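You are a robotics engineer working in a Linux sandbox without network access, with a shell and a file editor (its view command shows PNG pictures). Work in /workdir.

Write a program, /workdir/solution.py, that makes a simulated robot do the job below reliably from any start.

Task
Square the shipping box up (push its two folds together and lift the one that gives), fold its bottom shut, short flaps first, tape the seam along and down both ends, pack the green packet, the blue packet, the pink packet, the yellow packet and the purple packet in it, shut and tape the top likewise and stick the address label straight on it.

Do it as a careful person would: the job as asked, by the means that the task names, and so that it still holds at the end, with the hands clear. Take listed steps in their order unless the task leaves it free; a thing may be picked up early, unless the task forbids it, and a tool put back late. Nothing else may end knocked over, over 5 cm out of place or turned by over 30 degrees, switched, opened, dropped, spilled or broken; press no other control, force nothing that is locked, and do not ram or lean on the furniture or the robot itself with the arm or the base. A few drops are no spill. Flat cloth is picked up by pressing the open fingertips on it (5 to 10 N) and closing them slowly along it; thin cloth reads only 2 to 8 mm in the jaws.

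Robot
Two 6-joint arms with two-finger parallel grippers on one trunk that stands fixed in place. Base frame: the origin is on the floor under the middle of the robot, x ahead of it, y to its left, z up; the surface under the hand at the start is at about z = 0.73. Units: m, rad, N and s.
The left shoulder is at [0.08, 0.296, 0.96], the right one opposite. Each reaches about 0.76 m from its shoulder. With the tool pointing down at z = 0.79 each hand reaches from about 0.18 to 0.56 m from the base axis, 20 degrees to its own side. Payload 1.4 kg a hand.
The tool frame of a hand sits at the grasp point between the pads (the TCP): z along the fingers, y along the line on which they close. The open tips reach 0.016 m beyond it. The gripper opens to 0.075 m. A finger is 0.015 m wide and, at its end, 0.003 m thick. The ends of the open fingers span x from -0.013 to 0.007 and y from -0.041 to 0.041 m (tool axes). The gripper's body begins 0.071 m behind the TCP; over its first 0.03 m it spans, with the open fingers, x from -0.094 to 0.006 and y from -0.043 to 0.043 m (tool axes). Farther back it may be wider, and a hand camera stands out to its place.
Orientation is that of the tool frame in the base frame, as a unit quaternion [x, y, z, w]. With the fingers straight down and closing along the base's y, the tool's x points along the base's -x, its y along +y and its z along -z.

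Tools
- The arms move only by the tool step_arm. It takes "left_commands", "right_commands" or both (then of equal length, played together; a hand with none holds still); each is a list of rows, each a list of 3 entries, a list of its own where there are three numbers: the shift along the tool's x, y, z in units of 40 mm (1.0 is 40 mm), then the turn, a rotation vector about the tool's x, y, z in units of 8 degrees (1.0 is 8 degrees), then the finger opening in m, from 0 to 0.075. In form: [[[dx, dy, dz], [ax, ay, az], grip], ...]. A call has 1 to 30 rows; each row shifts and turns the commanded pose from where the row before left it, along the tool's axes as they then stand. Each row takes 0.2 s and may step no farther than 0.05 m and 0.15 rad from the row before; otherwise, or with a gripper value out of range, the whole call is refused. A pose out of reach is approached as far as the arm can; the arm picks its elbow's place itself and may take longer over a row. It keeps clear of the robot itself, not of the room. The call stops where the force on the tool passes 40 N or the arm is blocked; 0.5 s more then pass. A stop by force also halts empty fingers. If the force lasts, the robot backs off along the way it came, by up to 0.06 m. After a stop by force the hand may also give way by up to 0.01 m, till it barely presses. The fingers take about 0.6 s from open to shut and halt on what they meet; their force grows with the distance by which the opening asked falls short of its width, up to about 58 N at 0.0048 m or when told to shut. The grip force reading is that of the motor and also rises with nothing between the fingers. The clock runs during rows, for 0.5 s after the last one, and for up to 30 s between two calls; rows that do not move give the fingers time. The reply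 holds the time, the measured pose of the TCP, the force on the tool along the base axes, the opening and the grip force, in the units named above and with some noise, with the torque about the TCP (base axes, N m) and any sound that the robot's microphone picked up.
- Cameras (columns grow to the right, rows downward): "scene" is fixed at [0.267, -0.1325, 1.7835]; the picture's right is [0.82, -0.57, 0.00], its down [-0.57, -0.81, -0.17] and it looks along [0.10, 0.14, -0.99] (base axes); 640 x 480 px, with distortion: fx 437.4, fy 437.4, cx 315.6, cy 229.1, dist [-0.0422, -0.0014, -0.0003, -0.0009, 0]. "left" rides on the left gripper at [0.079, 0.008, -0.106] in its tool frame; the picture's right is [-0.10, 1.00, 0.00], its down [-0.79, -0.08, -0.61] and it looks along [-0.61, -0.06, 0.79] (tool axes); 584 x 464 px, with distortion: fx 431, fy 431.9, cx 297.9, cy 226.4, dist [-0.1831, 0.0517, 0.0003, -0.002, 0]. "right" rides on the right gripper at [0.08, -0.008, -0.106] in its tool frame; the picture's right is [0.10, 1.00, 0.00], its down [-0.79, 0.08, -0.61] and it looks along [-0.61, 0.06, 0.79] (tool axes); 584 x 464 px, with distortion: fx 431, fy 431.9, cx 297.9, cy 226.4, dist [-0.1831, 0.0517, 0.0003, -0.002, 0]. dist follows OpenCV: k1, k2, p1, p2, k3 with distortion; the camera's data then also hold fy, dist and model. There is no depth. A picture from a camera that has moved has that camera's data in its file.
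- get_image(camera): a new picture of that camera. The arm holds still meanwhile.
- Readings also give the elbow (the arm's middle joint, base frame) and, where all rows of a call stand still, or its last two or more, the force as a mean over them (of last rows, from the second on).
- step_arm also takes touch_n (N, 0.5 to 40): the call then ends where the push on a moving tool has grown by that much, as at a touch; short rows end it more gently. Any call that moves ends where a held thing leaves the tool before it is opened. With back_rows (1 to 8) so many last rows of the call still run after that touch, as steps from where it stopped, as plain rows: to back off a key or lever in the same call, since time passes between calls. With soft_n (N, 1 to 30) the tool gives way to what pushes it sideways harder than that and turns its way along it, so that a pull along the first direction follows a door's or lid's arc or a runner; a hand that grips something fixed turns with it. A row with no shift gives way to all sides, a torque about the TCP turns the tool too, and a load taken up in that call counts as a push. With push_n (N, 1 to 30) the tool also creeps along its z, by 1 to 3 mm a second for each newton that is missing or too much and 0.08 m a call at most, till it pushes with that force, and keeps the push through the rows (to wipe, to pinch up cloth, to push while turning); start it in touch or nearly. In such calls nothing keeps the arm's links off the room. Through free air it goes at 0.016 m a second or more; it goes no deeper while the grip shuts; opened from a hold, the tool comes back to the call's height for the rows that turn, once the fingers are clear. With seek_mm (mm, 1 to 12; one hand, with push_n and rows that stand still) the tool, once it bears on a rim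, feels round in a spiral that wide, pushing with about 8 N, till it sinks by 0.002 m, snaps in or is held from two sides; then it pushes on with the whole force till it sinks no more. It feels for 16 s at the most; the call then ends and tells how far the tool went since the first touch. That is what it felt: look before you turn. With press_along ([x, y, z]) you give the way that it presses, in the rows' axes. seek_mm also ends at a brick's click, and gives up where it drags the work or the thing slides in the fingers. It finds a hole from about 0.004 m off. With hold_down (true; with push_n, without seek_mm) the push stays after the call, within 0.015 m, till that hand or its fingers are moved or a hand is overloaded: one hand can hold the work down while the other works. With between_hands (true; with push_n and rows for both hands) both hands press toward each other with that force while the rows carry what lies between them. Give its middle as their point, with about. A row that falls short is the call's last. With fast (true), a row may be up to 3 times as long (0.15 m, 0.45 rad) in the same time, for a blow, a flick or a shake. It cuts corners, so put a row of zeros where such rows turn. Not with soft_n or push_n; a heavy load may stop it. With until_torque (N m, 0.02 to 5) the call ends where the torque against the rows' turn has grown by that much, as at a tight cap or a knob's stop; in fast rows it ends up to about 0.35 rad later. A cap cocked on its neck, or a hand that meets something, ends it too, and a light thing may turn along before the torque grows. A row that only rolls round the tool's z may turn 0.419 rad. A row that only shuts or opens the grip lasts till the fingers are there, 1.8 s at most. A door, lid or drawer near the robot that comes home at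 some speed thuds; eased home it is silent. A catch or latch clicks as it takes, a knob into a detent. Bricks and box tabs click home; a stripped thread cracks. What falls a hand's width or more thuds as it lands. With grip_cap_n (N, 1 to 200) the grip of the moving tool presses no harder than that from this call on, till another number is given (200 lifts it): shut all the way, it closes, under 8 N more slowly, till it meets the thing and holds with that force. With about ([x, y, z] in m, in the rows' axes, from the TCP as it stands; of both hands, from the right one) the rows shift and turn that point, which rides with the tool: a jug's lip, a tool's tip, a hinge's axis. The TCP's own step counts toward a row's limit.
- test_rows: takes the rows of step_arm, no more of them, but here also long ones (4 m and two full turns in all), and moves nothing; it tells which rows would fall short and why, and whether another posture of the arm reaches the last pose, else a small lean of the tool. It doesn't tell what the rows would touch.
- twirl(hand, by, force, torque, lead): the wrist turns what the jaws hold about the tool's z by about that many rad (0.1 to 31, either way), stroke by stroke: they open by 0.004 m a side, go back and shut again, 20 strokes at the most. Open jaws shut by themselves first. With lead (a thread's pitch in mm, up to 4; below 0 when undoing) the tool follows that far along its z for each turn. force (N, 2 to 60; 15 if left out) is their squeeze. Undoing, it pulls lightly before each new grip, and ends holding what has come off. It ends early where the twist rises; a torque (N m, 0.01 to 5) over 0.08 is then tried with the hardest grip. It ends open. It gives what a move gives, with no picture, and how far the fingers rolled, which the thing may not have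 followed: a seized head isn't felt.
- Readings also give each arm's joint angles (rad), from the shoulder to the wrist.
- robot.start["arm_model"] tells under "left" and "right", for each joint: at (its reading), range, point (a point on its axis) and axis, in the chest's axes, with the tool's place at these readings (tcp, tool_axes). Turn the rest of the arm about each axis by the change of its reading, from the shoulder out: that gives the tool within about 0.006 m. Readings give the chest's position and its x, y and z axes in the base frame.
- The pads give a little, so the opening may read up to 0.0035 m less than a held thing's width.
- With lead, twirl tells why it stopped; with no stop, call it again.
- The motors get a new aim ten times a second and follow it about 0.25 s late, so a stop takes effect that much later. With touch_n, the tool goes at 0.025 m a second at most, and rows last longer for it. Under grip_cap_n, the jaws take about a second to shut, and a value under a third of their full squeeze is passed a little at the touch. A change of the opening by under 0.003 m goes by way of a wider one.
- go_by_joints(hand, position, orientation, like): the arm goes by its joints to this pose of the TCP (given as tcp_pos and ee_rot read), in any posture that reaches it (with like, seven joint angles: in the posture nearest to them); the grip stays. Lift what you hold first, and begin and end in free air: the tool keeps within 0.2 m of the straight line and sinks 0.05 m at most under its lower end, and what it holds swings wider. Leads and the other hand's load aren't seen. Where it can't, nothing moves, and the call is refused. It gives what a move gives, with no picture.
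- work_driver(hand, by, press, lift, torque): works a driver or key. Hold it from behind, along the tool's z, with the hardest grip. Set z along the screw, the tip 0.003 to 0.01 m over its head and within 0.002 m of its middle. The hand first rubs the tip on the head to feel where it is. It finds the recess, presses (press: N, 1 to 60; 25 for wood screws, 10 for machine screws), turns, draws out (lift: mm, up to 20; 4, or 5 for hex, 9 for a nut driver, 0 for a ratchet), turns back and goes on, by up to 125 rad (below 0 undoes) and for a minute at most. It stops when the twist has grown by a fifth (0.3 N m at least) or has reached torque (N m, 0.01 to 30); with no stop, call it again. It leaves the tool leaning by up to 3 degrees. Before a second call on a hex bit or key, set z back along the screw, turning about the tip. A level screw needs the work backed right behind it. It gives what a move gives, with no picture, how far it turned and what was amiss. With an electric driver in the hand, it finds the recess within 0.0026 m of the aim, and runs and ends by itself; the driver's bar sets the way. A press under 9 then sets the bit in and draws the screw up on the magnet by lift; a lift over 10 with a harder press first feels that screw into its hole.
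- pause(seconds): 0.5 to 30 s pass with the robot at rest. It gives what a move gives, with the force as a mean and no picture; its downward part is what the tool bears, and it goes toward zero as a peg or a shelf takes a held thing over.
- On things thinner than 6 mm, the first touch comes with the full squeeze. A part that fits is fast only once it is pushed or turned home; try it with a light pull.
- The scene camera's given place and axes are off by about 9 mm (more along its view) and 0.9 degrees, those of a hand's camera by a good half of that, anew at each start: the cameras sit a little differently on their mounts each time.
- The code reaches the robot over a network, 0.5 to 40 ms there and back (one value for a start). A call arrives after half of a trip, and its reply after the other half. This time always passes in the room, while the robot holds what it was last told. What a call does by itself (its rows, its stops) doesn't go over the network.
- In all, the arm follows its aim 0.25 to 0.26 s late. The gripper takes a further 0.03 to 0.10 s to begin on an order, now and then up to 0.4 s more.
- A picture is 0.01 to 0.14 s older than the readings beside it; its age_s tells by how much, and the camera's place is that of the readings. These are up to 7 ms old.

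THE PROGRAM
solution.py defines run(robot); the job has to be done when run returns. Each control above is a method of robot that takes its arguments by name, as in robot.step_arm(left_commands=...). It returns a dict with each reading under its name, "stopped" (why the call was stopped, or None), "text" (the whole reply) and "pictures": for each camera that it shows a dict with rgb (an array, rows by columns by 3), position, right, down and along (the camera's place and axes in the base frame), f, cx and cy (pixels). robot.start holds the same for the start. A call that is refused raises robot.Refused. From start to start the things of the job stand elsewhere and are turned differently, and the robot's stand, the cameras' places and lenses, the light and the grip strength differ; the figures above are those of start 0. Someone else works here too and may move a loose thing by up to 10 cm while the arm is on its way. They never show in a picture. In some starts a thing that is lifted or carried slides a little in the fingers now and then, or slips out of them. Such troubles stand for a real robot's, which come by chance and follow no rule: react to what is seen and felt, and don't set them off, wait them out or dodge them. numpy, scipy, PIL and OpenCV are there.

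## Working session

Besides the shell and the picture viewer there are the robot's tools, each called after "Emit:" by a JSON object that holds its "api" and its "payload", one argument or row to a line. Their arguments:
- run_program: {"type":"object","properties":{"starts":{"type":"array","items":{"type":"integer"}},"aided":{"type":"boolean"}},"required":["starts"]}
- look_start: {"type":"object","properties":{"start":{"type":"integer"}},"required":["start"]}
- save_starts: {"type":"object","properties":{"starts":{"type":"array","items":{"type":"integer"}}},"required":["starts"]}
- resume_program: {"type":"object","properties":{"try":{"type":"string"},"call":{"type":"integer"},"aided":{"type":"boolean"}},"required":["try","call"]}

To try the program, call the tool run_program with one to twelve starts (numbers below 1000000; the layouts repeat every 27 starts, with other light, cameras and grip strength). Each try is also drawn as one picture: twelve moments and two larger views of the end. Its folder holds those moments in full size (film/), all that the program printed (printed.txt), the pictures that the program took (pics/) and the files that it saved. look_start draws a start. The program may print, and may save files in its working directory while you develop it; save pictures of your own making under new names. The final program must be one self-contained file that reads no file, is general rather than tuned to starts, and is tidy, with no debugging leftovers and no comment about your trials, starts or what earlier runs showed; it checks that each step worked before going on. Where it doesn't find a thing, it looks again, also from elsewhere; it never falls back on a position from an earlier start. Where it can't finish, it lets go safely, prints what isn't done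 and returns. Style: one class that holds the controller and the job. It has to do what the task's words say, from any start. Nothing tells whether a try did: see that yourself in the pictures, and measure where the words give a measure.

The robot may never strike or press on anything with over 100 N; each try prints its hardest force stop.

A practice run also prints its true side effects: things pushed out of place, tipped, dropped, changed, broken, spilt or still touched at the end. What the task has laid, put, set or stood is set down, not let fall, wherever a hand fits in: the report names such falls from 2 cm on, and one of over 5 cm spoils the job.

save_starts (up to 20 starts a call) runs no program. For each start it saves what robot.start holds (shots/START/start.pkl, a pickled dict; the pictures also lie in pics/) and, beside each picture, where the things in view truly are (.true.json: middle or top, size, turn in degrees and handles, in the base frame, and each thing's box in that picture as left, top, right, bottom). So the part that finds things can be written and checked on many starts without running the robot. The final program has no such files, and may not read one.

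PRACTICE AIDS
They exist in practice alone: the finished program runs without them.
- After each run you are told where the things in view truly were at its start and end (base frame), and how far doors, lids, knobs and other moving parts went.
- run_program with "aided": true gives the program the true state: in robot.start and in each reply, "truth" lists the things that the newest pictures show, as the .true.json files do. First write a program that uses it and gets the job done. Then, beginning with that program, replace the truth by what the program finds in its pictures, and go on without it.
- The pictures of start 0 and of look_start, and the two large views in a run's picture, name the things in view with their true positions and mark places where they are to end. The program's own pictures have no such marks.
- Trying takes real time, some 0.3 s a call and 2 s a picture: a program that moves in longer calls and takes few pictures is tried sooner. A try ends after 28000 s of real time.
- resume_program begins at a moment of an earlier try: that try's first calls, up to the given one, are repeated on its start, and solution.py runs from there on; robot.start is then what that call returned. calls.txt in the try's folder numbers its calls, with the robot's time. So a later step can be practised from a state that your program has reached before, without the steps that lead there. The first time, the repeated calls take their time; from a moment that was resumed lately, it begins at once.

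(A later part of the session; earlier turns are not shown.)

```bash
cd /workdir; cat src/25_room* src/55_flaps*
```

```text
    # ---------------------------------------------------------------- clearance

    @staticmethod
    @lru_cache(maxsize=None)
    def hand_shape(opening):
        """Balls on a gripper and its camera, in the tool frame: x, y, z, radius and the room that each wants at work."""
        points = []
        for z in (0.015, 0.005, -0.005, -0.02, -0.04, -0.055):
            back = np.interp(-z, [-0.015, 0, 0.02, 0.04, 0.055], [0.006, 0.019, 0.038, 0.06, 0.092])
            thick = np.interp(-z, [-0.015, 0, 0.02, 0.04, 0.055], [0.002, 0.005, 0.012, 0.022, 0.028])
            points += [(x, s * (opening / 2 + y), z) for x in np.linspace(0.005, -back, 2 + int(back / 0.025))
                       for s in (1, -1) for y in (0, thick)]
        wide = max(0.047, opening / 2 + 0.028)
        points += [(x, y, z) for x in np.linspace(0.006, -0.094, 5) for y in np.linspace(-wide, wide, 5) for z in (-0.064, -0.09)]
        points += [(x, y, z) for x in (0.06, 0.08, 0.1) for y in (-0.025, 0, 0.025) for z in (-0.1, -0.122, -0.145)]
        balls = [(*point, 0.0) for point in points] + [(x, 0, -0.125, 0.01) for x in (0.0, 0.02, 0.04)]
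        balls = np.array(balls + [(-0.045, 0, z, 0.032) for z in (-0.11, -0.13, -0.15, -0.17, -0.2)])
        return np.c_[balls, np.minimum(BERTH, 0.17 * (0.008 - balls[:, 2]))]

    def body(self, hand, q, opening=None, laden=True):
        """The balls of an arm, its gripper and its cargo in the base frame."""
        tcp, rot, points, spins = self.forward(hand, q + self.offset[hand])
        balls = np.vstack([self.hand_shape(round(self.grip[hand] if opening is None else opening, 3))] + [self.cargo[hand]] * laden)
        balls[:, :3] = tcp + balls[:, :3] @ rot.T
        shares, fore = np.linspace(0, 1, 7)[:, None], points[3] - points[2]
        knee = points[2] + 0.057 * fore - 0.231 * cross(spins[2], fore)
        links = np.vstack([points[1] + (points[2] - points[1]) * shares[3:], knee + (points[3] - knee) * shares, points[4],
                           (3 * points[2] - knee) / 2, (points[2] + knee) / 2 + spins[2] * [[0.025], [-0.025]],
                           (points[2] + 2 * knee + points[3]) / 4 + spins[2] * [[0.028], [-0.028]]])
        motor = points[[4, 4, 3]] + SIDE[hand] * spins[4] * [[0.035], [0.07], [0.045]]
        return np.vstack([balls, np.c_[links, np.full((len(links), 2), [0.04, BERTH])], np.c_[motor, np.full((3, 2), [0.033, BERTH])]])

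    def as_aimed(self, hand, way, opening):
        """The balls of an arm at a waypoint as the robot reckons them: by the aims of its motors."""
        q = self.inverse(hand, *way[:2])
        jac, load = self.wrench_map(hand, q)
        return self.body(hand, q + jac @ (way.push + load) / STIFFNESS - self.offset[hand], opening, False)

    def solids(self, box=None, but=()):
        """Everything solid; the box may be given in another state."""
        box, but = box or self.box, [*but, *self.holding.values()]
        found = self.fixed + [block for name, pose in self.things.items() if name not in but for block in placed(SOLIDS[name], *pose)]
        if "box" not in but and box:
            found += self.panels(box) + [block for name, (centre, rot) in self.packed.items() if name not in but
                                         for block in placed(SOLIDS[name], box.centre + box.rot @ centre, box.rot @ rot)]
        return found

    def blocks(self, box=None, but=()):
        return stack(self.solids(box, but))

    @staticmethod
    def gaps(points, blocks):
        """Signed distance of each point from the nearest block."""
        centres, rots, halves = blocks
        normals = rots.transpose(2, 0, 1)
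        beyond = np.abs(normals @ points.T - (normals * centres).sum(2, keepdims=True)) - halves.T[..., None]
        return (np.sqrt((np.maximum(beyond, 0) ** 2).sum(0)) + np.minimum(beyond.max(0), 0)).min(0)

    def room(self, balls, blocks, other=None, at_work=True):
        """The least share of its wanted room that any ball has from blocks, and from the other arm's balls."""
        want = balls[:, 4] if at_work else np.full(len(balls), BERTH)
        share = ((self.gaps(balls[:, :3], blocks) - balls[:, 3])[want > 0] / want[want > 0]).min()
        apart = np.inf if other is None else ((cdist(balls[:, :3], other[:, :3]) - other[:, 3]).min(1) - balls[:, 3]).min()
        return np.array([share, apart / (2 * BERTH)])

    def rate(self, hand, route, scenes, others=None, floor=-np.inf):
        """How much room a route leaves, to things and to the joints' ends; the route and its joint readings."""
        path = self.inverse(hand, np.array([way.place for way in route]), np.array([way.rot for way in route]))
        score = min(1.5, self.slack(path) / 0.12)
        for k in np.argsort(self.roominess[:len(route)]):
            if score <= floor:
                break
            self.roominess[k] = self.room(self.body(hand, path[k], route[k].opening), scenes[k], others and others[k]).min()
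            score = min(score, self.roominess[k])
        return score, route, path

    def clearance(self, blocks, but):
        """The share of their wanted room that blocks on the table have from the things around them."""
        return self.gaps(self.edge_points(blocks, 0.025)[0], stack(self.solids(but=but)[1:])).min() / BERTH

    def box_room(self, states, but=()):
        """The share of its wanted room that the box has in the last of some states; on the way it may keep the room it has."""
        shares = [min(self.clearance(self.panels(box), ["box", *but]), (box.centre[0] - self.edge - 0.05) / BERTH) for box in states]
        return min(shares[-1], min(shares) + max(0.5, 1.1 - shares[0]))

    def best_of(self, judge, low, high, first=None, tries=300, enough=1.0, cost=0.0):
        """Search between low and high for the values that a judge rates highest. It may give up on values below a floor.

        Each value may have a cost per unit by which it differs from the first guess.
        """
        low, high = np.array(low, float), np.array(high, float)
        first = (low + high) / 2 if first is None else np.clip(first, low, high)
        best = []
        for i in range(tries):
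            if i == 0:
                guess = first
            elif i < tries / 4:
                guess = self.random.uniform(low, high)
            else:
                parent = best[self.random.integers(len(best) if i < 0.75 * tries else 1)].values
                guess = np.clip(parent + (high - low) * self.random.normal(0, 0.15 - 0.13 * i / tries, len(low)), low, high)
            price = np.sum(cost * np.abs(guess - first))
            floor = best[4].score + price if i > 4 else -np.inf
            if floor < enough:
                score, route, path = judge(floor, *guess)
                best = sorted(best + [Choice(min(score, enough) - price, route, path, guess)], key=lambda choice: -choice.score)[:5]
            if best[0].score >= enough:
                break
        return best[0]

    def choose(self, hand, make, low, high, scenes=None, others=None, **search):
        """The roomiest route that make() builds from values between low and high."""
        scenes = scenes or [self.blocks()] * 20
        return self.best_of(lambda floor, *values: self.rate(hand, make(*values), scenes, others, floor), low, high, **search)

    def find_spot(self, room, plan, low, high, first):
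        """Values for a place of the box that has room and suits the arms: the score, the values and the routes that plan() finds."""
        best, cost = (-np.inf, None, None), 0.5 / np.subtract(high, low)
        for count in range(10):
            wish = first + (self.random.uniform(low, high) - first) * min(1.0, count / 4)
            values = self.best_of(lambda floor, *values: (room(*values), None, None), low, high, wish, 80, cost=cost).values
            if room(*values) > best[0]:
                choices = plan(*values)
                score = min(room(*values), *(choice.score for choice in choices.values()))
                best = max(best, (score, values, choices), key=lambda found: found[0])
            if best[0] > 0.85 - 0.03 * count:
                break
        return best

    @contextmanager
    def supposing(self, box, with_gun=False):
        """For planning: take the box to be in some state, and the gun to be in the left hand."""
        kept = self.box, self.gun_hold, dict(self.holding), dict(self.load), dict(self.cargo)
        self.box = box
        if with_gun and not self.holding["left"]:
            self.hold_gun(*self.gun_grasp(BACKWARD_LEAN, True))
        try:
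            yield
        finally:
            self.box, self.gun_hold, self.holding, self.load, self.cargo = kept

    def find_way(self, hand, goal, openings, apart):
        """Joint readings that lead to a goal round whatever is in the way, keeping so much room from the other arm."""
        scene, other = self.blocks(), self.body(OTHER[hand], self.goal[OTHER[hand]])
        reach = np.array([1.0, 1.0, 0.9, 0.6, 0.5, 0.3])

        def room(q):
            return np.min([self.room(self.body(hand, q, gap), scene, other, False) for gap in openings], 0) / [2.0, apart]

        def nearby(q, spread):
            return np.clip(q + self.random.normal(0, spread, 6) / reach, self.low + 0.1, self.high - 0.1)

        def back_out(q):
            branch = [q]
            while room(branch[-1]).min() < 1 and len(branch) < 12:
                branch.append(max([branch[-1]] + [nearby(branch[-1], 0.012) for _ in range(25)], key=lambda q: np.minimum(room(q), 1.1).sum()))
            return branch

        trees = [[back_out(q)] for q in (self.goal[hand], goal)]
        marks = np.array(trees[0][0] + trees[1][0])
        tight, wanted = np.array([room(q) for q in marks]) - 0.1, 1.0

        def free(a, b):
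            count = int(np.linalg.norm((b - a) * reach) / 0.03) + 1
            for share in self.random.permutation(count) + 1:
                q = a + (b - a) * share / count
                if (room(q) < np.minimum(wanted, (tight + 3.3 * np.linalg.norm((marks - q) * reach, axis=1)[:, None]).min(0))).any():
                    return False
            return True

        def length(path):
            return np.linalg.norm(np.diff(path, axis=0) * reach, axis=1).sum()

        path = trees[0][0] + trees[1][0][::-1] if free(trees[0][0][-1], trees[1][0][-1]) else None
        for i in range(3000):
            if path:
                break
            grown, far, wanted = trees[i % 2], trees[1 - i % 2], np.interp(i, [200, 2400], [1.0, 0.5])
            centre = grown[self.random.integers(len(grown))][-1] if i % 3 else (grown[0][-1] + far[0][-1]) / 2
            q = nearby(centre, self.random.uniform(0.03, 0.4))
            branch = min(grown, key=lambda branch: length([branch[-1], q]))
            if free(branch[-1], q):
                grown.append(branch + [q])
                meet = min(far, key=lambda branch: length([branch[-1], q]))
                if free(q, meet[-1]):
                    path = (grown[-1] + meet[::-1])[::1 if i % 2 == 0 else -1]
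        if not path:
            raise Setback("no free way for the %s arm" % hand)
        for i in range(30 + 5 * len(path)):
            if len(path) == 2:
                break
            k = self.random.integers(1, len(path) - 1)
            between = path[k - 1] + (path[k + 1] - path[k - 1]) * self.random.uniform()
            moved = path[k] + (between - path[k]) * self.random.uniform(0.1, 0.7) * (self.random.uniform(size=6) < 0.6)
            if free(path[k - 1], path[k + 1]):
                del path[k]
            elif length([path[k - 1], moved, path[k + 1]]) < length(path[k - 1:k + 2]) and free(path[k - 1], moved) \
                    and free(moved, path[k + 1]):
                path[k] = moved
        return path[1:]

    def travel(self, hand, goal, opening=None, speed=0.2):
        """Go to joint readings through free air. If the robot finds the way too near its other arm, take a wider one."""
        opening = self.grip[hand] if opening is None else opening
        if np.abs(goal - self.goal[hand]).max() < 1e-3 and opening == self.grip[hand]:
            return
        for apart in (1.8, 2.2, 2.8, 3.4):
            self.resync()
            path = self.find_way(hand, goal, {self.grip[hand], opening}, apart)
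            self.grip[hand] = opening
            with suppress(Halted):
                return self.swing(speed, **{hand: path})
        raise Setback("the %s arm can't get there" % hand)

    def approach(self, name, **choices):
        """Bring one hand or both to the starts of their routes, see that the thing they go for is still there, and aim anew."""
        self.check(min(choice.score for choice in choices.values()) > 0, "there is no room to get at the " + NAMES[name])
        hand, choice = next(iter(choices.items()))
        other, path = self.body(OTHER[hand], self.goal[OTHER[hand]]), choice.path[:1 if len(choices) > 1 else None]
        if min(self.room(self.body(hand, q), stack(FIXED), other)[1] for q in path) < 2.5:
            self.park(OTHER[hand])
        for hand, choice in choices.items():
            self.travel(hand, choice.path[0], choice.route[0].opening)
        before = self.pose_of(name)
        self.confirm(name, hand)
        centre, change = self.pose_of(name)[0], self.pose_of(name)[1] @ before[1].T
        for choice in choices.values():
            choice.route[:] = [way._replace(place=centre + change @ (way.place - before[0]), rot=change @ way.rot) for way in choice.route]

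    @staticmethod
    def check(condition, trouble):
        if not condition:
            raise Setback(trouble)


    # ---------------------------------------------------------------- flaps

    def fold_tracks(self, pair, onward):
        """States of the box as two facing flaps fold together, and for each hand the point of its flap and the push on it.

        The pushes cancel. They trail the flaps' turn, so that the flap that stands more upright bears the greater moment.
        """
        angles = np.maximum((0, 0, 14, 30, 48, *onward), self.flap_angle(pair))
        states, reach = [self.with_flaps(pair, angle) for angle in angles], REACH[pair[0]]
        tracks = {hand: [] for hand in HANDS}
        for k, (state, angle) in enumerate(zip(states, angles)):
            for hand in HANDS:
                centre, rot, half = self.upper_flap(state, self.side_for(hand, pair))
                push = rot @ [0, np.interp(angle, [0, 30, 60, 100], [0.1, 0.5, 0.5, 0.0]), -1] * np.interp(angle, *CREASE) * (k > 1)
                tracks[hand].append((centre + rot @ [0, reach - FLAP / 2, 0.003 if k else 0.025], push * 2 * half[0] / reach))
        return states, tracks

    def bend(self, hand, pair):
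        """How far a flap is folded, by the place of the fingertips on it."""
        centre, rot, _ = self.upper_flap(self.with_flaps(pair, 0), self.side_for(hand, pair))
        _, up, outward = (self.tips(hand) - centre) @ rot + Y * FLAP / 2
        return np.degrees(np.arctan2(-outward, up))

    def plan_fold(self, hand, pair, states, track, others):
        """A route on which the shut fingertips follow a track on their flap."""
        outward = self.panels(self.box)[self.side_for(hand, pair)][1][:, 2]
        along = cross(Z, outward)
        angles = np.array([state.flaps[self.upper_end(), pair[0]] for state in states])

        def route(spin, twist, *leans):
            inward, sideways = np.interp(angles, [0, 92, 145], leans[:3]), np.interp(angles, [0, 92, 145], leans[3:])
            return [touch(point, about(outward, sideways[k]) @ about(along, inward[k]) @ axes(-Z, along)
                          @ about(Z, spin + twist * angles[k] / angles[-1]), 0.0, push) for k, (point, push) in enumerate(track)]

        scenes, plans = [self.blocks(state) for state in states], []
        for spin in (165, 90, 150, 0, -90):
            plans.append(self.choose(hand, route, [spin - 45, -40, 40, 10, -15, -45, -45, -30], [spin + 45, 40, 70, 60, 40, 45, 45, 30],
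                                     scenes, others, first=[spin, 0, 52, 40, 18, 0, 0, 0], tries=250))
            if plans[-1].score > 0.85:
                break
        return max(plans, key=lambda plan: plan.score)

    def plan_short(self):
        """Routes for both hands; the first keeps to its own side of the box."""
        states, tracks = self.fold_tracks(SHORT, (72, 92, (92 + OVERFOLD) / 2, OVERFOLD))
        middle, frame = self.seam()
        fence = np.array([(*middle + frame @ [0.016, b, h], 0, 0) for b in np.arange(-0.08, 0.09, 0.02) for h in np.arange(0, 0.2, 0.02)])
        right = self.plan_fold("right", SHORT, states, tracks["right"], [fence] * len(states))
        return dict(right=right, left=self.plan_fold("left", SHORT, states, tracks["left"], [self.body("right", q, 0.0) for q in right.path]))

    def fold_short(self):
        """Fold both short flaps and hold them far down inside till they stay."""
        self.take_stock()
        if self.flap_angle(SHORT) >= 90 or self.flap_angle(LONG) > 25:
            return
        choices = self.bring_box([0.32, 0.04, 68], [0.41, 0.22, 100], (0.36, 0.11, 82), lambda: 1.0, self.plan_short)
        self.approach("box", **choices)
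        routes, hold = {hand: choice.route for hand, choice in choices.items()}, 15 if self.flap_angle(SHORT) else 10
        self.move(0.07, **{hand: route[1:] for hand, route in routes.items()})
        bends = [self.bend(hand, SHORT) for hand in HANDS]
        bent = min(bends) > OVERFOLD - 14
        if bent:
            self.state = self.robot.pause(seconds=hold)
        self.box = self.with_flaps(SHORT, 90)._replace(skew=90) if bent else self.with_flaps(SHORT, 0.5 * min(bends))
        self.move(0.1, **{hand: [way._replace(push=np.zeros(3)) for way in route[-2:3:-1] + route[:1] * (hold > 10)]
                          for hand, route in routes.items()})
        self.check(bent, "the short flaps don't go down")
        self.take_stock()

    def astride(self, point, slant, pitch, push=np.zeros(3), opening=0.0, tilt=0.0):
        """The right hand with its right fingertip on a point and the other, raised by a tilt, toward the far side of the seam."""
        tool = self.seam()[1] @ about(Z, slant) @ about(X, tilt) @ about(Y, 90 + pitch)
        return touch(point + tool[:, 1] * opening / 2, tool, opening, np.r_[push, cross(tool @ [0, -opening / 2, 0.015], push)])

    def plan_long(self):
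        """Routes for both hands; the right one ends with its fingers spread on both flaps, clear of the tape's start.

        Fingertips stick on card, so the hand tilts to lift the one that travels as the fingers spread.
        """
        states, tracks = self.fold_tracks(LONG, (68, 90, 90, 90, 90))
        along = self.seam()[1][:, 0]
        shares = [state.flaps[self.upper_end(), LONG[0]] / 90 for state in states]
        openings, tilts = [0.0] * (len(states) - 2) + [SPREAD] * 2, [0] * (len(states) - 3) + [10, 10, 0]

        def route(shift, slant, pitch, first_slant, first_pitch):
            return [self.astride(point + along * shift, np.interp(share, [0, 1], [first_slant, slant]),
                                 np.interp(share, [0, 1], [first_pitch, pitch]), push * (1 + 0.015 * tilt), opening, tilt)
                    for (point, push), share, opening, tilt in zip(tracks["right"], shares, openings, tilts)]

        right = self.plan_beside(slice(6), route, [0.0, 42, 42, 55, 10], [0.08, 54, 75, 90, 25], [self.blocks(state) for state in states],
                                 first=[0.05, 50, 62, 65, 18], tries=400, cost=np.array([1, 0.003, 0.008, 0, 0]))
        left = self.plan_fold("left", LONG, states, [(point + along * right.values[0], push) for point, push in tracks["left"]],
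                              [self.body("right", q, opening) for q, opening in zip(right.path, openings)])
        return dict(right=right, left=left)

    def fold_long(self, choices):
        """Fold both long flaps and leave the right hand holding them. They catch on short flaps that have sprung back."""
        self.approach("box", **choices)
        left, right = choices["left"].route, choices["right"].route
        self.move(0.06, left=left[1:5], right=right[1:5])
        caught = min(self.bend(hand, LONG) for hand in HANDS) < 25
        if caught or self.flap_angle(LONG) < 40 and min(np.linalg.norm(self.effort(hand)) for hand in HANDS) < 3:
            self.box = self.with_flaps(SHORT, 65)
            self.maybe = [self.with_flaps(LONG, angle) for angle in (16, 33, SPRUNG)]
            self.move(0.08, **{hand: choice.route[1::-1] if caught else Way(self.pose(hand)[0] + Z * 0.06, self.pose(hand)[1])
                               for hand, choice in choices.items()})
            raise Setback("the long flaps catch on the short ones")
        self.box, self.springy = self.with_flaps([*SHORT, *LONG], 90), self.flap_angle(LONG) < 90
        self.move(0.06, left=left[5:7], right=right[5:7])
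        self.check(min(self.bend(hand, LONG) for hand in HANDS) > 75, "the long flaps don't shut")
        hold = self.bear_down("right", right[-1], HOLD_PRESS)
        self.move(0.06, right=[Way(*(a + (b - a) * share for a, b in zip(*right[7:9]))) for share in np.minimum(np.arange(8) / 5, 1)] + [hold])
        self.hold_down = hold
        self.back_off("left")
```

```bash
cd /workdir; cat src/70_pack* src/80_job*
```

```text
    # ---------------------------------------------------------------- packing

    def plan_pick(self, name, hand, pose, tries=100):
        """The best grasp across a packet's width, as upright as may be."""
        (centre, rot), (_, width, height) = pose, PACKETS[name]

        def route(spin, lean, off, side):
            tool = rot @ about(Z, spin + off) @ leaning(lean, side)
            point = centre + Z * (height / 2 - BITE) + tool[:, 2] * [0.008, 0.008, 0]
            return [touch(point + Z * up, tool, width + 0.022) for up in (0.045, 0.0)]

        scenes = [self.blocks(but=[name])] * 2
        return max((self.choose(hand, partial(route, spin), [-35, -18, -12], [52, 18, 12], scenes, first=[0, 0, 0],
                                tries=tries, cost=np.array([0.003, 0.005, 0.01])) for spin in (0, 180)),
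                   key=lambda choice: choice.score)

    def plan_place(self, name, hand, held=0.0):
        """A way down into the box for a packet that was grasped with the fingers leaning by so much, and on to any shove.

        It leads till the packet's lowest corner is on its slot, or as little above it as may be, and then lets it swivel flat.
        """
        (middle, frame), size, (*slot, turned) = self.seam(), np.array(PACKETS[name]), SLOTS[name]
        tips, scenes = np.array([0.008 * np.sin(np.radians(held)), 0, size[2] / 2 - BITE]), [self.blocks()] * 20
        corners = (CORNERS * size / 2 - tips) @ leaning(held, 0) + Z * 0.015

        def judge(spin, floor, lean, side, yaw, across, hover, first_lean, first_side, last_side, *entry):
            lying, unturned = frame @ about(Z, spin + turned + yaw), frame @ about(Z, spin)
            tool, first, last = (rot @ about(X, s) @ leaning(a, 0) for rot, a, s in (
                (lying, lean, side), (lying, first_lean, first_side), (unturned, lean, last_side)))
            corner = np.sign([held - lean, -side, -1]) * size / 2
            foot = self.inside(*np.add(slot, [0, across, hover + size[2] / 2])) + lying @ corner
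            down, flat = (foot + lying @ about(X, side) @ about(Y, tilt) @ (tips - corner) for tilt in (held - lean, 0))
            shift = frame[:, 0] * ((flat - down) @ frame[:, 0]) * 0.6  # keeps the hand in the middle between the short flaps
            over, twist = middle + frame @ [*entry, FLAP + 0.07], turn_of(first.T @ tool)
            way_in = [touch(over + (down + shift - over) * share, first @ turn(twist * min(1.0, 1.5 * share)), size[1] + 0.008)
                      for share in (0, 0.25, 0.5, 0.78, 1)]
            points = np.array([way.place + corners @ way.rot.T - middle for way in way_in]) @ frame
            gaps = np.maximum(([LENGTH / 2, WIDTH / 2] - np.abs(points[..., :2])).min(-1), points[..., 2] - FLAP)
            room = (gaps.min(1) / [BERTH, BERTH, 0.01, 0.005, 0.002]).min()
            swivel = [touch(point, tool, size[1] + 0.008) for point in (flat + shift, flat)]
            shove = [touch(self.inside(0, *step[:2]), last, step[2]) for step in SHOVES.get(name, ())]
            score, route, path = self.rate(hand, way_in + swivel + shove, scenes, None, np.inf if room < floor else floor)
            return min(score, room), route, path

        most, index = np.array([48, 28, 8, 0.008, 0.014, 48, 40, 12, 0.06, 0.04]), np.arange(10)
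        cost = np.array([0.002, 0.003, 0.005, 10, 5, 0.0005, 0.0005, 0.004, 0.3, 0.3])
        return max((self.best_of(partial(judge, spin), -most * (index != 4), most, 0 * most, 800, cost=cost)
                    for spin in (0, 180)), key=lambda choice: choice.score)

    def drag(self, name, worth):
        """Press on a thing, on its roll if it is the gun, and draw it to where its pose is worth most.

        A packet that stands on its side or its end is pushed over instead.
        """
        (centre, rot), scene, firm = self.things[name], self.blocks(but=[name]), self.blocks(but=[name, *PACKETS])
        (middle, _, half), standing = SOLIDS[name][name == "gun"], rot[2, 2] < 0.5
        outline = self.edge_points(placed(SOLIDS[name], centre, rot), 0.02)[0] * [1, 1, 0] + Z * (TABLE + 0.02)

        def way_of(shift, bow):
            """The shift so far at some share of the way, which may bow to one side."""
            return lambda share: shift * share + cross(Z, unit(shift)) * bow * min(share, 1 - share) * 2

        def toll(way):
            """Brushing other packets costs something; hitting the rest, or leaving the known part of the table, is ruled out."""
            points = [outline + way(share) for share in np.linspace(0, 1, 9)]
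            gaps, firm_gaps = ([self.gaps(there, blocks).min() for there in points] for blocks in (scene, firm))
            wanted = min(0.012, gaps[0] - 0.001)
            if min(gaps[-1], *firm_gaps) < wanted or np.any((centre + way(1))[:2] < [self.edge + 0.05, min(self.rim, centre[1])]):
                return np.inf
            return np.linalg.norm(way(0.5)) * 2 + 0.6 * (min(gaps) < wanted)

        def route(way, u, v, spin, yaw, lean, last_lean):
            ahead = unit(way(0.5))
            if standing:
                point, press, draw = centre + Z * (centre[2] - TABLE - 0.009) - ahead * (half[2] + 0.015), 0 * Z, 0 * Z
            else:
                point, press = centre + rot @ (middle + [u, v, half[2]]) - ahead * 0.007, -Z * (9.0 if name == "gun" else 3.5)
                draw = press + ahead * 5 * (name == "gun")
            if max(lean, last_lean) > 42:  # a finger that lies low on its corner doesn't grip
                spin = 90 * round(spin / 90)
            return [touch(point + way(share) + Z * up, about(Z, yaw) @ about(Y, 180 - lean - (last_lean - lean) * share) @ about(Z, spin),
                          0.0, push) for share, up, push in ((0, 0.025, 0 * Z), (0, 0.003, 0 * Z), (0, 0.001, press), (0.5, 0.001, draw),
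                                                             (1, 0.001, draw), (1, 0.001, 0 * Z), (1, 0.025, 0 * Z))]

        shifts = [rot[:, 2] * length for length in (0.055, -0.055)] if standing else [
            about(Z, yaw) @ X * length for length in (0.04, 0.08, 0.12, 0.17, 0.22) for yaw in range(0, 360, 20)]
        bows = (0, 0.07, -0.07) if name in PACKETS and not standing else (0,)
        ways = [min((way_of(shift, bow) for bow in bows if abs(bow) < 0.5 * np.linalg.norm(shift)), key=toll)
                for shift in shifts if standing or shift[0] < 0.05]
        ways = [(min(worth((centre + way(1), rot)), 1.0) - toll(way), way) for way in ways if toll(way) < np.inf]
        plans = []
        for gain, way in sorted(ways, key=lambda pair: -pair[0])[:12]:
            for hand in self.free_hands():
                ahead, (u, v, _) = heading(centre - ARM_ROOT * [1, SIDE[hand], 1]), np.multiply(half, [0.45, 0.2, 0])
                plan = self.choose(hand, partial(route, way), [-u, -v, -180, ahead - 60, 0, 0], [u, v, 180, ahead + 60, 65, 65],
                                   tries=500, first=[0, 0, 0, ahead, 20, 20], cost=np.array([4, 8, 0, 0, 0.003, 0.003]))
                if plan.score > -0.25:  # with its costs set aside, such a plan still has room
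                    plans.append((min(plan.score, 0.6) + 0.3 * gain, hand, plan._replace(score=plan.score + 0.25), way))
            if any(plan.score > 0.85 for _, _, plan, _ in plans):
                break
        self.check(plans, "the %s is out of reach" % NAMES[name])
        _, hand, plan, way = max(plans, key=lambda plan: plan[0])
        self.approach(name, **{hand: plan})
        self.things[name] = (centre + way(1), rot)
        self.move(0.025, **{hand: plan.route[1:3]})
        self.move(0.06, **{hand: plan.route[3:]})
        self.take_stock(name)

    def grasp(self, name, hand, pick):
        """Grasp a packet and lift it."""
        self.approach(name, **{hand: pick})
        self.move(0.06, **{hand: pick.route[1]})
        self.fingers(3, dict(grip_cap_n=22), **{hand: 0.0})
        self.check(abs(self.state[hand + "_finger_gap"] - PACKETS[name][1]) < 0.008, "the fingers have missed the " + NAMES[name])
        (centre, rot), (tcp, tool) = self.things[name], self.pose(hand)
        corners = np.array([(u, v, w) for u in (-1, 0, 1) for v in (-1, 1) for w in (-1, 1)]) * PACKETS[name] / 2 @ rot.T + centre
        self.holding[hand], self.way_back = name, pick.route + pick.route[-1:] * 2
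        self.cargo[hand] = np.c_[(corners - tcp) @ tool, np.full((len(corners), 2), [0.012, 0.0])]
        self.move(0.08, **{hand: pick.route[0]._replace(opening=0.0)})

    def set_down(self, hand, route):
        """Set a packet down along a route, holding it loosely on the last two stretches, and open the fingers."""
        self.travel(hand, self.posture(hand, *route[0][:2]))
        way_in = [way._replace(opening=0.0) for way in route]
        self.move(0.12, **{hand: way_in[:-3]})
        self.check(self.state[hand + "_finger_gap"] > 0.015, "a packet has slipped out of the fingers")
        self.move(0.04, **{hand: way_in[-3]})
        self.move(0.04, 1, dict(grip_cap_n=2), **{hand: way_in[-3:]})
        self.let_go(hand)
        self.move(0.1, 2, dict(grip_cap_n=200), **{hand: route[-1]})

    def in_box(self, name):
        return np.all(np.abs((self.things[name][0] - self.box.centre) @ self.box.rot)[:2] < (LENGTH / 2, WIDTH / 2))

    def pack_room(self):
        """How well the box stands for packing: across the robot's front, where both hands reach down into it."""
        off = np.abs([self.box.centre[0] - 0.355, self.box.centre[1] - 0.09, heading(self.seam()[1][:, 0]) - 79]) / [0.03, 0.06, 8]
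        return min(1.5 - 0.5 * off.max(), (self.box.centre[0] - self.edge - 0.06) / BERTH)

    def slot(self, name):
        """The pose that a packet is to have in the box."""
        along, across, height, turned = SLOTS[name]
        across = np.sign(across) * ((WIDTH - PACKETS[name][1]) / 2 - 0.002) if name in SHOVES else across
        return self.inside(along, across, height + PACKETS[name][2] / 2), self.seam()[1] @ about(Z, turned)

    def choose_pick(self, name):
        """The hand that best takes a packet into the box, and its grasp. One that is out of reach is first drawn nearer."""
        places = {hand: self.plan_place(name, hand).score for hand in HANDS}
        hands = [hand for hand in HANDS if places[hand] > np.clip(max(places.values()) - 0.05, 0.05, 0.35)]
        self.check(hands, "there is no way into the box for the " + NAMES[name])

        def worth(pose):
            score = max(self.plan_pick(name, hand, pose, tries=24).score for hand in hands)
            return score if score > 0 else -15 * np.linalg.norm(pose[0][:2] - [0.5, 0.05])

        for drags in range(6):
            if self.things[name][1][2, 2] < 0.5:
                self.drag(name, lambda pose: -np.linalg.norm(pose[0][:2] - [0.4, 0]))
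                continue
            picks = {hand: self.plan_pick(name, hand, self.things[name]) for hand in hands}
            hand = max(hands, key=lambda hand: min(picks[hand].score, places[hand] + 0.2))
            if picks[hand].score > 0.5 or drags >= 4 or self.in_box(name):
                return hand, picks[hand]
            self.drag(name, worth)
        raise Setback("the %s doesn't lie flat" % NAMES[name])

    def fetch(self, name, hand, pick):
        """Carry a packet into its slot."""
        route = self.plan_place(name, hand, pick.values[0]).route
        way_in, shove = route[:7], route[7:]
        self.park(OTHER[hand])
        self.grasp(name, hand, pick)
        self.set_down(hand, way_in)
        self.things[name] = self.slot(name)
        if shove:
            self.move(0.08, 2, **{hand: [way_in[3], shove[0]]})
            self.move(0.05, 2, **{hand: shove[1:-1]})
        self.move(0.14, **{hand: (shove[-1:] or way_in[3:4]) + way_in[2::-1]})
        self.park(hand)

    def pack(self, name):
        """See a packet into the box. The flaps may hide it there; then it counts as packed if it isn't anywhere else."""
        self.take_stock()
        if not self.packed and not self.in_box(name):
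            self.bring_box([0.32, 0.05, 68], [0.41, 0.2, 90], (0.36, 0.09, 80), self.pack_room, self.plan_short)
        if name in self.lost:
            with suppress(*[Setback] * int(self.in_box(name))):
                self.take_stock(name)
        if not self.in_box(name):
            self.fetch(name, *self.choose_pick(name))
        elif np.linalg.norm(self.things[name][0] - self.slot(name)[0]) > 0.02 and name not in self.lost and self.things[name][1][2, 2] > 0.5:
            hand, pick = self.choose_pick(name)
            if pick.score > 0.2:
                self.fetch(name, hand, pick)
        self.take_stock()
        self.lost.add(name)
        self.follow(name, [self.look("scene")], 0.0)
        self.lost.discard(name)
        self.check(self.in_box(name), "the %s isn't in the box" % NAMES[name])
        centre, rot = self.things.pop(name)
        self.packed[name] = (self.box.rot.T @ (centre - self.box.centre), self.box.rot.T @ rot)

    # ---------------------------------------------------------------- the job

    def recover(self, keep_hold=False):
        """Take the strain off the arms, draw them back and clear them. The right hand may keep its hold on the flaps."""
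        if not keep_hold or self.hold_down and np.linalg.norm(self.pose("right")[0] - self.hold_down.place) > 0.03:
            self.hold_down = None
        with suppress(Setback):
            self.send({hand: [(self.joints(hand), 0.0 if self.holding[hand] else np.clip(self.state[hand + "_finger_gap"] + 0.008, 0.02, OPEN),
                               np.zeros(6))] * 5 for hand in self.free_hands()}, grip_cap_n=200)
        for hand, name in self.holding.items():
            if name in self.things and self.state[hand + "_finger_gap"] < 0.01:
                self.things[name] = np.r_[self.tips(hand)[:2], HEIGHTS[name]], self.things[name][1]
                self.lost.add(name)
                self.let_go(hand)
        for hand in self.free_hands():
            if np.abs(self.goal[hand] - PARK).max() > 0.1:
                with suppress(Setback):
                    self.back_off(hand)
        if self.springy and not self.hold_down:
            self.box, self.springy = self.with_flaps(LONG, SPRUNG), False
        self.clear_hands()

    def clear_hands(self):
        """Put down what the hands hold, and park them."""
        for hand in sorted(HANDS, key=lambda hand: self.holding[hand] is not None):
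            if self.holding[hand] == "gun":
                self.lay_gun(*self.things["gun"])
            elif self.holding[hand] in PACKETS:
                self.set_down(hand, self.way_back)
            self.park(hand)

    def attempt(self, title, step):
        """Carry out a step; after a setback, recover and try it again. Returns whether it worked."""
        for count in range(TRIES):
            try:
                if count:
                    self.recover(keep_hold=count != 4)
                step()
                return True
            except Exception as trouble:
                print("%s: %s" % (title, trouble))
        with suppress(Exception):
            self.recover()
        return False

    def work(self):
        steps = [("finding the things", self.get_bearings), ("squaring the box", self.stand_on_top),
                 ("sealing the bottom", self.seal), ("laying the tape gun down", self.clear_hands), ("turning the box over", self.turn_over),
                 *(("packing the " + NAMES[name], partial(self.pack, name)) for name in PACKETS),
                 ("sealing the top", self.seal), ("laying the tape gun down", self.clear_hands), ("sticking the label", self.label_box)]
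        while steps and self.attempt(*steps[0]):
            del steps[0]
        if self.gun_home and not self.attempt("putting the gun back", self.return_gun):
            steps.append(("putting the gun back", None))
        self.attempt("clearing the hands", self.park)
        print("Not done: " + ", ".join(title for title, _ in steps) if steps else "The box is packed, taped and labelled.")


def run(robot):
    BoxPacker(robot).work()
```

```bash
cd /workdir; cat src/50_turn* src/42_find*
```

```text
    # ---------------------------------------------------------------- turning the box

    def rolled(self, pair, x, y, bearing):
        """States of the box as it is lifted, rolled a quarter turn away and set down, with its axis on a new bearing."""
        box, axis = self.box, self.box.rot[:, int(pair == LONG)]
        axis = axis * np.sign(axis[1])
        return [self.set_on_table(box._replace(centre=box.centre + ([x, y, 0] - box.centre) * share,
                                               rot=about(Z, (bearing - heading(axis)) * share) @ about(axis, 90 * share) @ box.rot), lift)
                for share, lift in zip(ROLLING, LIFTS)]

    def plan_roll(self, pair, states):
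        """Routes that hold the box between two walls as in a lathe: open fingertips drive it and shut ones are a pivot.

        Till flaps keep the box square, the driving fingertips have to lie across the creases.
        """
        scenes, raised = [self.blocks(state) for state in states], 0.015 * (pair == LONG and abs(self.box.rot[2, 2]) < 0.5)
        grips = {hand: [(centre + rot @ [0, raised, CARD / 2 + 0.025 * (k in (0, len(states) - 1))], rot)
                        for k, (centre, rot, _) in enumerate(self.panels(state)[self.side_for(hand, pair)] for state in states)]
                 for hand in HANDS}

        def drive(hand, spin, *leans):
            return [touch(point, rot @ about(Z, spin) @ about(Y, 180 + np.interp(share, [0, 1], leans)), OPEN)
                    for (point, rot), share in zip(grips[hand], ROLLING)]

        def pivot(hand, spin, across, down):
            return [touch(point, about(Z, heading(-rot[:, 2]) + across) @ about(Y, 90 + down) @ about(Z, spin), 0.0)
                    for point, rot in grips[hand]]

        plans = []
        for driver in HANDS:
            resting = self.choose(OTHER[driver], partial(pivot, OTHER[driver]), [-110, -35, 0], [110, 35, 40], scenes, tries=200)
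            for spin, play in ((90, 30), (-90, 30)) if pair == SHORT else ((0, 60), (-110, 60), (110, 60)):
                plans.append({OTHER[driver]: resting, driver: self.choose(
                    driver, partial(drive, driver), [spin - play, -42, -42], [spin + play, 42, 42], scenes, tries=150)})
                if plans[-1][driver].score >= min(resting.score, 0.9):
                    break
            if min(choice.score for choice in plans[-1].values()) > 0.9:
                break
        return max(plans, key=lambda plan: min(choice.score for choice in plan.values()))

    def roll_box(self, pair, first):
        """Roll the box a quarter turn, to a place near a first choice."""
        _, values, choices = self.find_spot(lambda *values: self.box_room(self.rolled(pair, *values)),
                                            lambda *values: self.plan_roll(pair, self.rolled(pair, *values)),
                                            [0.31, 0.08, first[2] - 15], [0.45, 0.26, first[2] + 15], first)
        self.carry_box(choices, self.rolled(pair, *values)[-1])

    def carry_box(self, choices, result):
        """Squeeze the box between both hands and take it along their routes."""
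        self.approach("box", **choices)
        self.box, self.maybe = result, [self.box]
        routes = {hand: choice.route for hand, choice in choices.items()}
        pressed = {hand: [way._replace(push=unit(far.place + far.rot[:, 2] * 0.015 - way.place - way.rot[:, 2] * 0.015) * SQUEEZE)
                          for way, far in zip(routes[hand], routes[OTHER[hand]])] for hand in HANDS}
        self.move(0.04, **{hand: [routes[hand][1], pressed[hand][1]] for hand in HANDS})
        self.move(0.08, **{hand: route[2:-1] for hand, route in pressed.items()})
        self.move(0.05, **{hand: route[-2:] for hand, route in routes.items()})
        self.take_stock()

    def stand_on_top(self):
        """Turn the squared box till its bottom is up."""
        self.square()
        if self.box.rot[2, 2] > -0.5:
            self.roll_box(SHORT, (0.38, 0.15, 90))
        self.check(self.box.rot[2, 2] < -0.5, "the box hasn't turned")

    def turn_over(self):
        """Turn the box onto an end wall and on till it stands on its bottom."""
        self.take_stock()
        if self.box.rot[2, 2] < -0.5:
            self.roll_box(LONG, (0.39, 0.16, 107))
        if abs(self.box.rot[2, 2]) < 0.5:
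            self.roll_box(LONG, (0.38, 0.11, 115))
        self.check(self.box.rot[2, 2] > 0.5, "the box hasn't turned")

    def plan_steer(self, states):
        """The best route for either hand that pinches an upright long flap and slides the box."""
        states = [states[0], *states, states[-1]]
        scenes, plans = [self.blocks(state) for state in states], []

        def route(index, spin, along, lean):
            return [touch(centre + rot @ [along, FLAP / 2 - depth, 0], axes(-rot[:, 1], rot[:, 2] * spin) @ about(Y, lean), 0.04)
                    for (centre, rot, _), depth in zip((self.upper_flap(state, index) for state in states), [-0.025] + [0.02] * 5 + [-0.025])]

        for hand in HANDS:
            for index in LONG:
                plans += [(hand, self.choose(hand, partial(route, index, spin), [-0.08, -60], [0.08, 60], scenes, tries=40)) for spin in (1, -1)]
        return dict([max(plans, key=lambda plan: plan[1].score)])

    def steer(self, x, y, swing):
        """Slide the box to a place, swinging it round: by an upright long flap, or else between both hands."""
        if self.flap_angle(LONG) > 20:
            states = self.slid(x, y, swing, ROLLING)
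            return self.carry_box(self.plan_roll(LONG, states), states[-1])
        states = self.slid(x, y, swing)
        (hand, choice), = self.plan_steer(states).items()
        if choice.score < 0.5:
            states = self.slid(*states[2].centre[:2], swing / 2)
            (hand, choice), = self.plan_steer(states).items()
        self.approach("box", **{hand: choice})
        self.box, self.maybe = states[-1], states[:-1:2]
        self.move(0.07, **{hand: choice.route[1]})
        self.fingers(4, **{hand: 0.0})
        self.move(0.1, wait=1, **{hand: [way._replace(opening=0.0) for way in choice.route[2:-1]]})
        self.fingers(3, **{hand: 0.04})
        self.move(0.1, **{hand: choice.route[-1]})
        self.take_stock()

    def bring_box(self, low, high, first, fit, plan):
        """Steer the box to a place and a heading of its seam where it has room and is fit for the work, unless it is so already.

        fit() rates the box's place quickly and plan() finds routes for it. Returns those for the place it ends in.
        """
        def states(x, y, bearing):
            return self.slid(x, y, bearing - heading(self.seam()[1][:, 0]))

        def there(rate, *values):
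            with self.supposing(states(*values)[-1]):
                return rate()

        def room(x, y, bearing):
            return min(self.box_room(states(x, y, bearing)), there(fit, x, y, bearing),
                       *(there(fit, x + off, y, bearing + askew) + 0.35 for off in (-0.007, 0.007) for askew in (-2, 2)))

        wanted = 0.6
        for _ in range(4):
            if fit() > wanted:
                choices = plan()
                if min(choice.score for choice in choices.values()) > wanted:
                    return choices
            score, first, _ = self.find_spot(room, partial(there, plan), low, high, first)
            wanted = min(wanted, score - 0.25)
            self.check(score > 0, "there is no room to work on the box")
            self.steer(*first[:2], first[2] - heading(self.seam()[1][:, 0]))
        raise Setback("the box doesn't get to its place")

    # ---------------------------------------------------------------- finding the things

    def get_bearings(self):
        """Calibrate the arms and the cameras, and find the box, the table's edge and the things on it."""
        self.fixed, self.box, self.things = list(FIXED), None, {}
        views, points = self.calibrate()
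        self.grey = {name: self.table_grey([view for view in views if view["name"] == name]) for name in self.lens}
        rot, shift = self.level(views)
        self.shift_frame(rot, shift, views)
        self.fixed.append(self.find_leaflet(points @ rot.T + shift))
        for name in ("label", "gun", *PACKETS):
            anywhere = np.array([PLAN_X.mean(), PLAN_Y.mean(), HEIGHTS[name]]), UPRIGHT
            found = self.locate(name, views[:1], anywhere, 1.0)
            found = self.locate(name, views, found.pose, 0.01, 1) if found.sure else self.locate(name, views, anywhere, 1.0)
            self.check(found.sure, "the %s isn't in sight" % NAMES[name])
            self.things[name] = found.pose
        self.gun_home, self.edge = self.things["gun"], self.find_table_edge(views[0])
        self.rim = min(centre[1] for centre, _ in self.things.values()) - 0.02
        self.fixed.append((np.array([self.edge - 0.23, 0.77, 0.5]), UPRIGHT, np.array([0.2, 0.3, 0.47])))  # furniture beside the robot

    def level(self, views):
        """Find the flat box, and tilt the frame till the box lies level on the table. Returns the turn and the shift."""
        score, _, guess = self.search("box", views[0], lambda *values: self.panels(self.lying_box(*values)),
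                                      (PLAN_X.mean(), PLAN_Y.mean(), 0), range(-45, 46, 10), 0.4, self.fixed)
        box = self.lying_box(*guess)
        values, share = self.fit("box", views, lambda *values: self.panels(box._replace(
            centre=box.centre + values[:3], rot=turn(values[3:]) @ box.rot)), np.zeros(6), [0.02] * 3 + [0.05] * 3, self.fixed)
        self.check(score > 0.5 and share > 0.5, "the flat box isn't in sight")
        rot = turn(values[3:] * [-1, -1, 0])
        self.box = self.lying_box(*guess[:2] + values[:2], guess[2] + np.degrees(values[5]))
        return rot, self.box.centre - rot @ (box.centre + values[:3])

    def find_leaflet(self, points):
        """The leaflet that leans behind the work, as a wide wall through the features on it."""
        points, best = points[(points[:, 0] > self.box.centre[0] + 0.15) & (points[:, 2] > TABLE + 0.04) & (points[:, 1] > -0.12)], []
        for _ in range(300 * (len(points) > 8)):
            a, b, c = points[self.random.choice(len(points), 3, replace=False)]
            normal = unit(cross(b - a, c - a) + 1e-9)
            on = points[np.abs((points - a) @ normal) < 0.004]
            if abs(normal[0]) > 0.6 and len(on) > len(best):
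                best = on
        self.check(len(best) >= 8, "the leaflet isn't in sight")
        normal = np.linalg.svd(best - best.mean(0))[2][2]
        rot = axes(Z - normal * normal[2], Y - normal * normal[1])
        foot = best.mean(0) - rot[:, 2] * (best[:, 2].mean() - TABLE) / rot[2, 2]
        return foot + rot @ [0.003, 0, 0.17], rot, np.array([0.003, 0.33, 0.17])

    def find_table_edge(self, view):
        """How far ahead the table begins: the farthest long line with something darker on its near side."""
        known = self.in_sight(view, self.solids(), TABLE) * (self.cover(view, self.panels(self.box), TABLE) == 0)
        bright, columns = self.plan(view, self.colours(view)[..., 2], TABLE), np.flatnonzero(np.abs(PLAN_Y - 0.2) < 0.38)
        steps = np.where(np.minimum(known[3:], known[:-3]) > 0, np.minimum(bright[3:] - bright[:-3], 0.3), 0.0)
        lines = [(steps[np.round(row + slope * (columns - columns.mean())).astype(int), columns].mean(), PLAN_X[row + 2])
                 for row in range(15, int((self.box.centre[0] - PLAN_X[0]) / CELL)) for slope in np.linspace(-0.07, 0.07, 15)]
        return max([x for strength, x in lines if strength > max(0.06, 0.9 * max(lines)[0])], default=0.2)

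    def locate(self, name, views, expected, reach, searched=None):
        """Search some of the views within reach of an expected pose, or state of the box, and fit the outline in all."""
        hiders, most = self.solids(but=[name]), {"box": 30, "gun": 180}.get(name, 90) * (reach > 0.02)
        spread = [0.01, 0.01, 8, 8][:4 if name == "box" and len(views) > 1 and not expected.flaps.any() and expected.skew > 20 else 3]

        def pose(x, y, yaw, skewed=0.0):
            centre, rot = np.array([x, y, expected[0][2]]), about(Z, yaw) @ expected[1]
            return self.set_on_table(Box(centre, rot, expected.skew + skewed, expected.flaps)) if name == "box" else (centre, rot)

        def shape(*values):
            return self.panels(pose(*values)) if name == "box" else placed(OUTLINES[name], *pose(*values))

        score, seen, place = max((self.search(name, view, shape, (*expected[0][:2], 0), range(-most, most + 1, 12), reach, hiders)
                                  for view in views[:searched]), key=lambda found: found[0] + 0.3 * found[1])
        values, share = self.fit(name, views, shape, [*place, 0][:len(spread)], spread, hiders)
        merit = score / max(seen, 0.25) + 2 * share
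        sure = seen > 0.25 and score > 0.05 * seen and (share > 0.5 and merit > 1.35 or share > 0.42 and merit > 1.7)
        return Sighting(sure, merit, seen, pose(*values))

    def pose_of(self, name):
        return self.box if name == "box" else self.things[name]

    def landings(self, name):
        """The ways in which a thing may lie on the table at its last place: a packet also on its side or its end."""
        centre, rot = self.things[name]
        if name not in PACKETS:
            return [(np.r_[centre[:2], HEIGHTS[name]], rot)]
        return [(np.r_[centre[:2], TABLE + np.abs(lying[2]) @ PACKETS[name] / 2], lying) for lying in (UPRIGHT, about(X, 90), about(Y, 90))]

    def follow(self, name, views, tolerance):
        """Look for a thing where it is expected, then all round. Notes its pose if that is off by more than a tolerance.

        Returns the share of it that is in sight, and whether it has moved or gone.
        """
        states = [self.box, *self.maybe] if name == "box" else [self.things[name]]
        found = Sighting(False, -np.inf, 0.0, None)
        for guesses, reach in ((states, 0.0), (states, 0.01), (states, 0.15) if name == "box" else (self.landings(name), 0.5)):
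            found = max([found] + [self.locate(name, views, guess, reach) for guess in guesses], key=lambda found: found[:2])
            if reach or found.merit > 2:
                if found.sure or found.seen < 0.5 and name not in self.lost:
                    break
                self.lost.add(name)
        if not found.sure or name != "box" and found.seen < 0.45 and np.linalg.norm(found.pose[0] - states[0][0]) > 0.025:
            return 0.0, name in self.lost
        self.lost.discard(name)
        turned = np.linalg.norm(turn_of(found.pose[1] @ states[0][1].T))
        off = np.linalg.norm(found.pose[0] - states[0][0]) + turned * (0.1 if name in ("box", "gun") else 0.03)
        if off > (0.012 if found.seen < 0.6 and (tolerance or name != "box") else tolerance):
            if name == "box":
                self.box = found.pose
            else:
                self.things[name] = found.pose
        return found.seen, bool(off > 0.025)

    def survey(self, name, views, tolerance):
        """Follow a thing in some views and the others in the first. Returns its share in sight, and which have moved."""
        seen, moved = self.follow(name, views, tolerance)
        others = [other for other in ("box", *self.things) if other != name and other not in self.holding.values()]
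        return seen, [name] * moved + [other for other in others if self.follow(other, views[:1], 0.007)[1] and other not in self.lost]

    def take_stock(self, name="box", closely=False):
        """Bring the poses up to date. Till the wanted thing is well in sight, the arms make way and then look for themselves."""
        for count, hand in enumerate((None, None) * (not closely) + self.free_hands() * 3, 2 * closely):
            if count == 1:
                self.park()
            around = self.pose_of(name)[0] + self.random.normal(0, 0.012 * count, 3) * [1, 1, 0]
            views = [self.look("scene")] + (self.peek(hand, around) if hand else [])
            if self.survey(name, views, 0.0)[0] > (0.3 if count else 0.8 if self.maybe else 0.6):
                self.maybe = []
                return
        raise Setback("the %s isn't in sight" % NAMES[name])

    def confirm(self, name, hand):
        """See that things are where they were; a small one is also looked at from the hand that goes for it."""
        views = [self.look(camera) for camera in (["scene"] if name == "box" else ["scene", hand])]
        moved = self.survey(name, views, 0.004 if name == "box" else 0.0)[1] if self.alarms < 3 else []
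        self.alarms = self.alarms + 1 if moved else 0
        self.check(not moved, "not where it was: " + ", ".join(moved))

    def peek(self, hand, point, nearest=0.22):
        """A picture of a point from a hand, if it finds a place from which the point shows above its fingers."""
        self.park(OTHER[hand])
        scene, (eye, lens), other = self.blocks(), self.mount[hand], self.body(OTHER[hand], self.goal[OTHER[hand]])
        ahead = heading(point - ARM_ROOT * [1, SIDE[hand], 1])

        def judge(floor, yaw, pitch, roll, distance):
            sight = about(Z, yaw) @ about(Y, 90 + pitch) @ about(Z, roll)
            place, tool = point - sight[:, 2] * distance, sight @ about(X, -13) @ lens.T
            hidden = self.first_hit(place, (point + 0.1 * (place - point))[None], scene)[0] < 1
            score, route, path = self.rate(hand, [Way(place - tool @ eye, tool, self.grip[hand])], [scene], [other], floor)
            return score - hidden, route, path

        choice = self.best_of(judge, [ahead - 45, 35, -180, nearest], [ahead + 45, 85, 180, nearest + 0.15], enough=1.4)
        if choice.score < 0.7:
            return []
        self.travel(hand, choice.path[0])
        return [self.look(hand)]

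    def park(self, *hands):
        """Move some hands, or both, out of the way, unless they are holding the flaps."""
        for hand in sorted(set(hands or HANDS) & set(self.free_hands()), key=lambda hand: -self.pose(hand)[0][2]):
            self.travel(hand, PARK)
```

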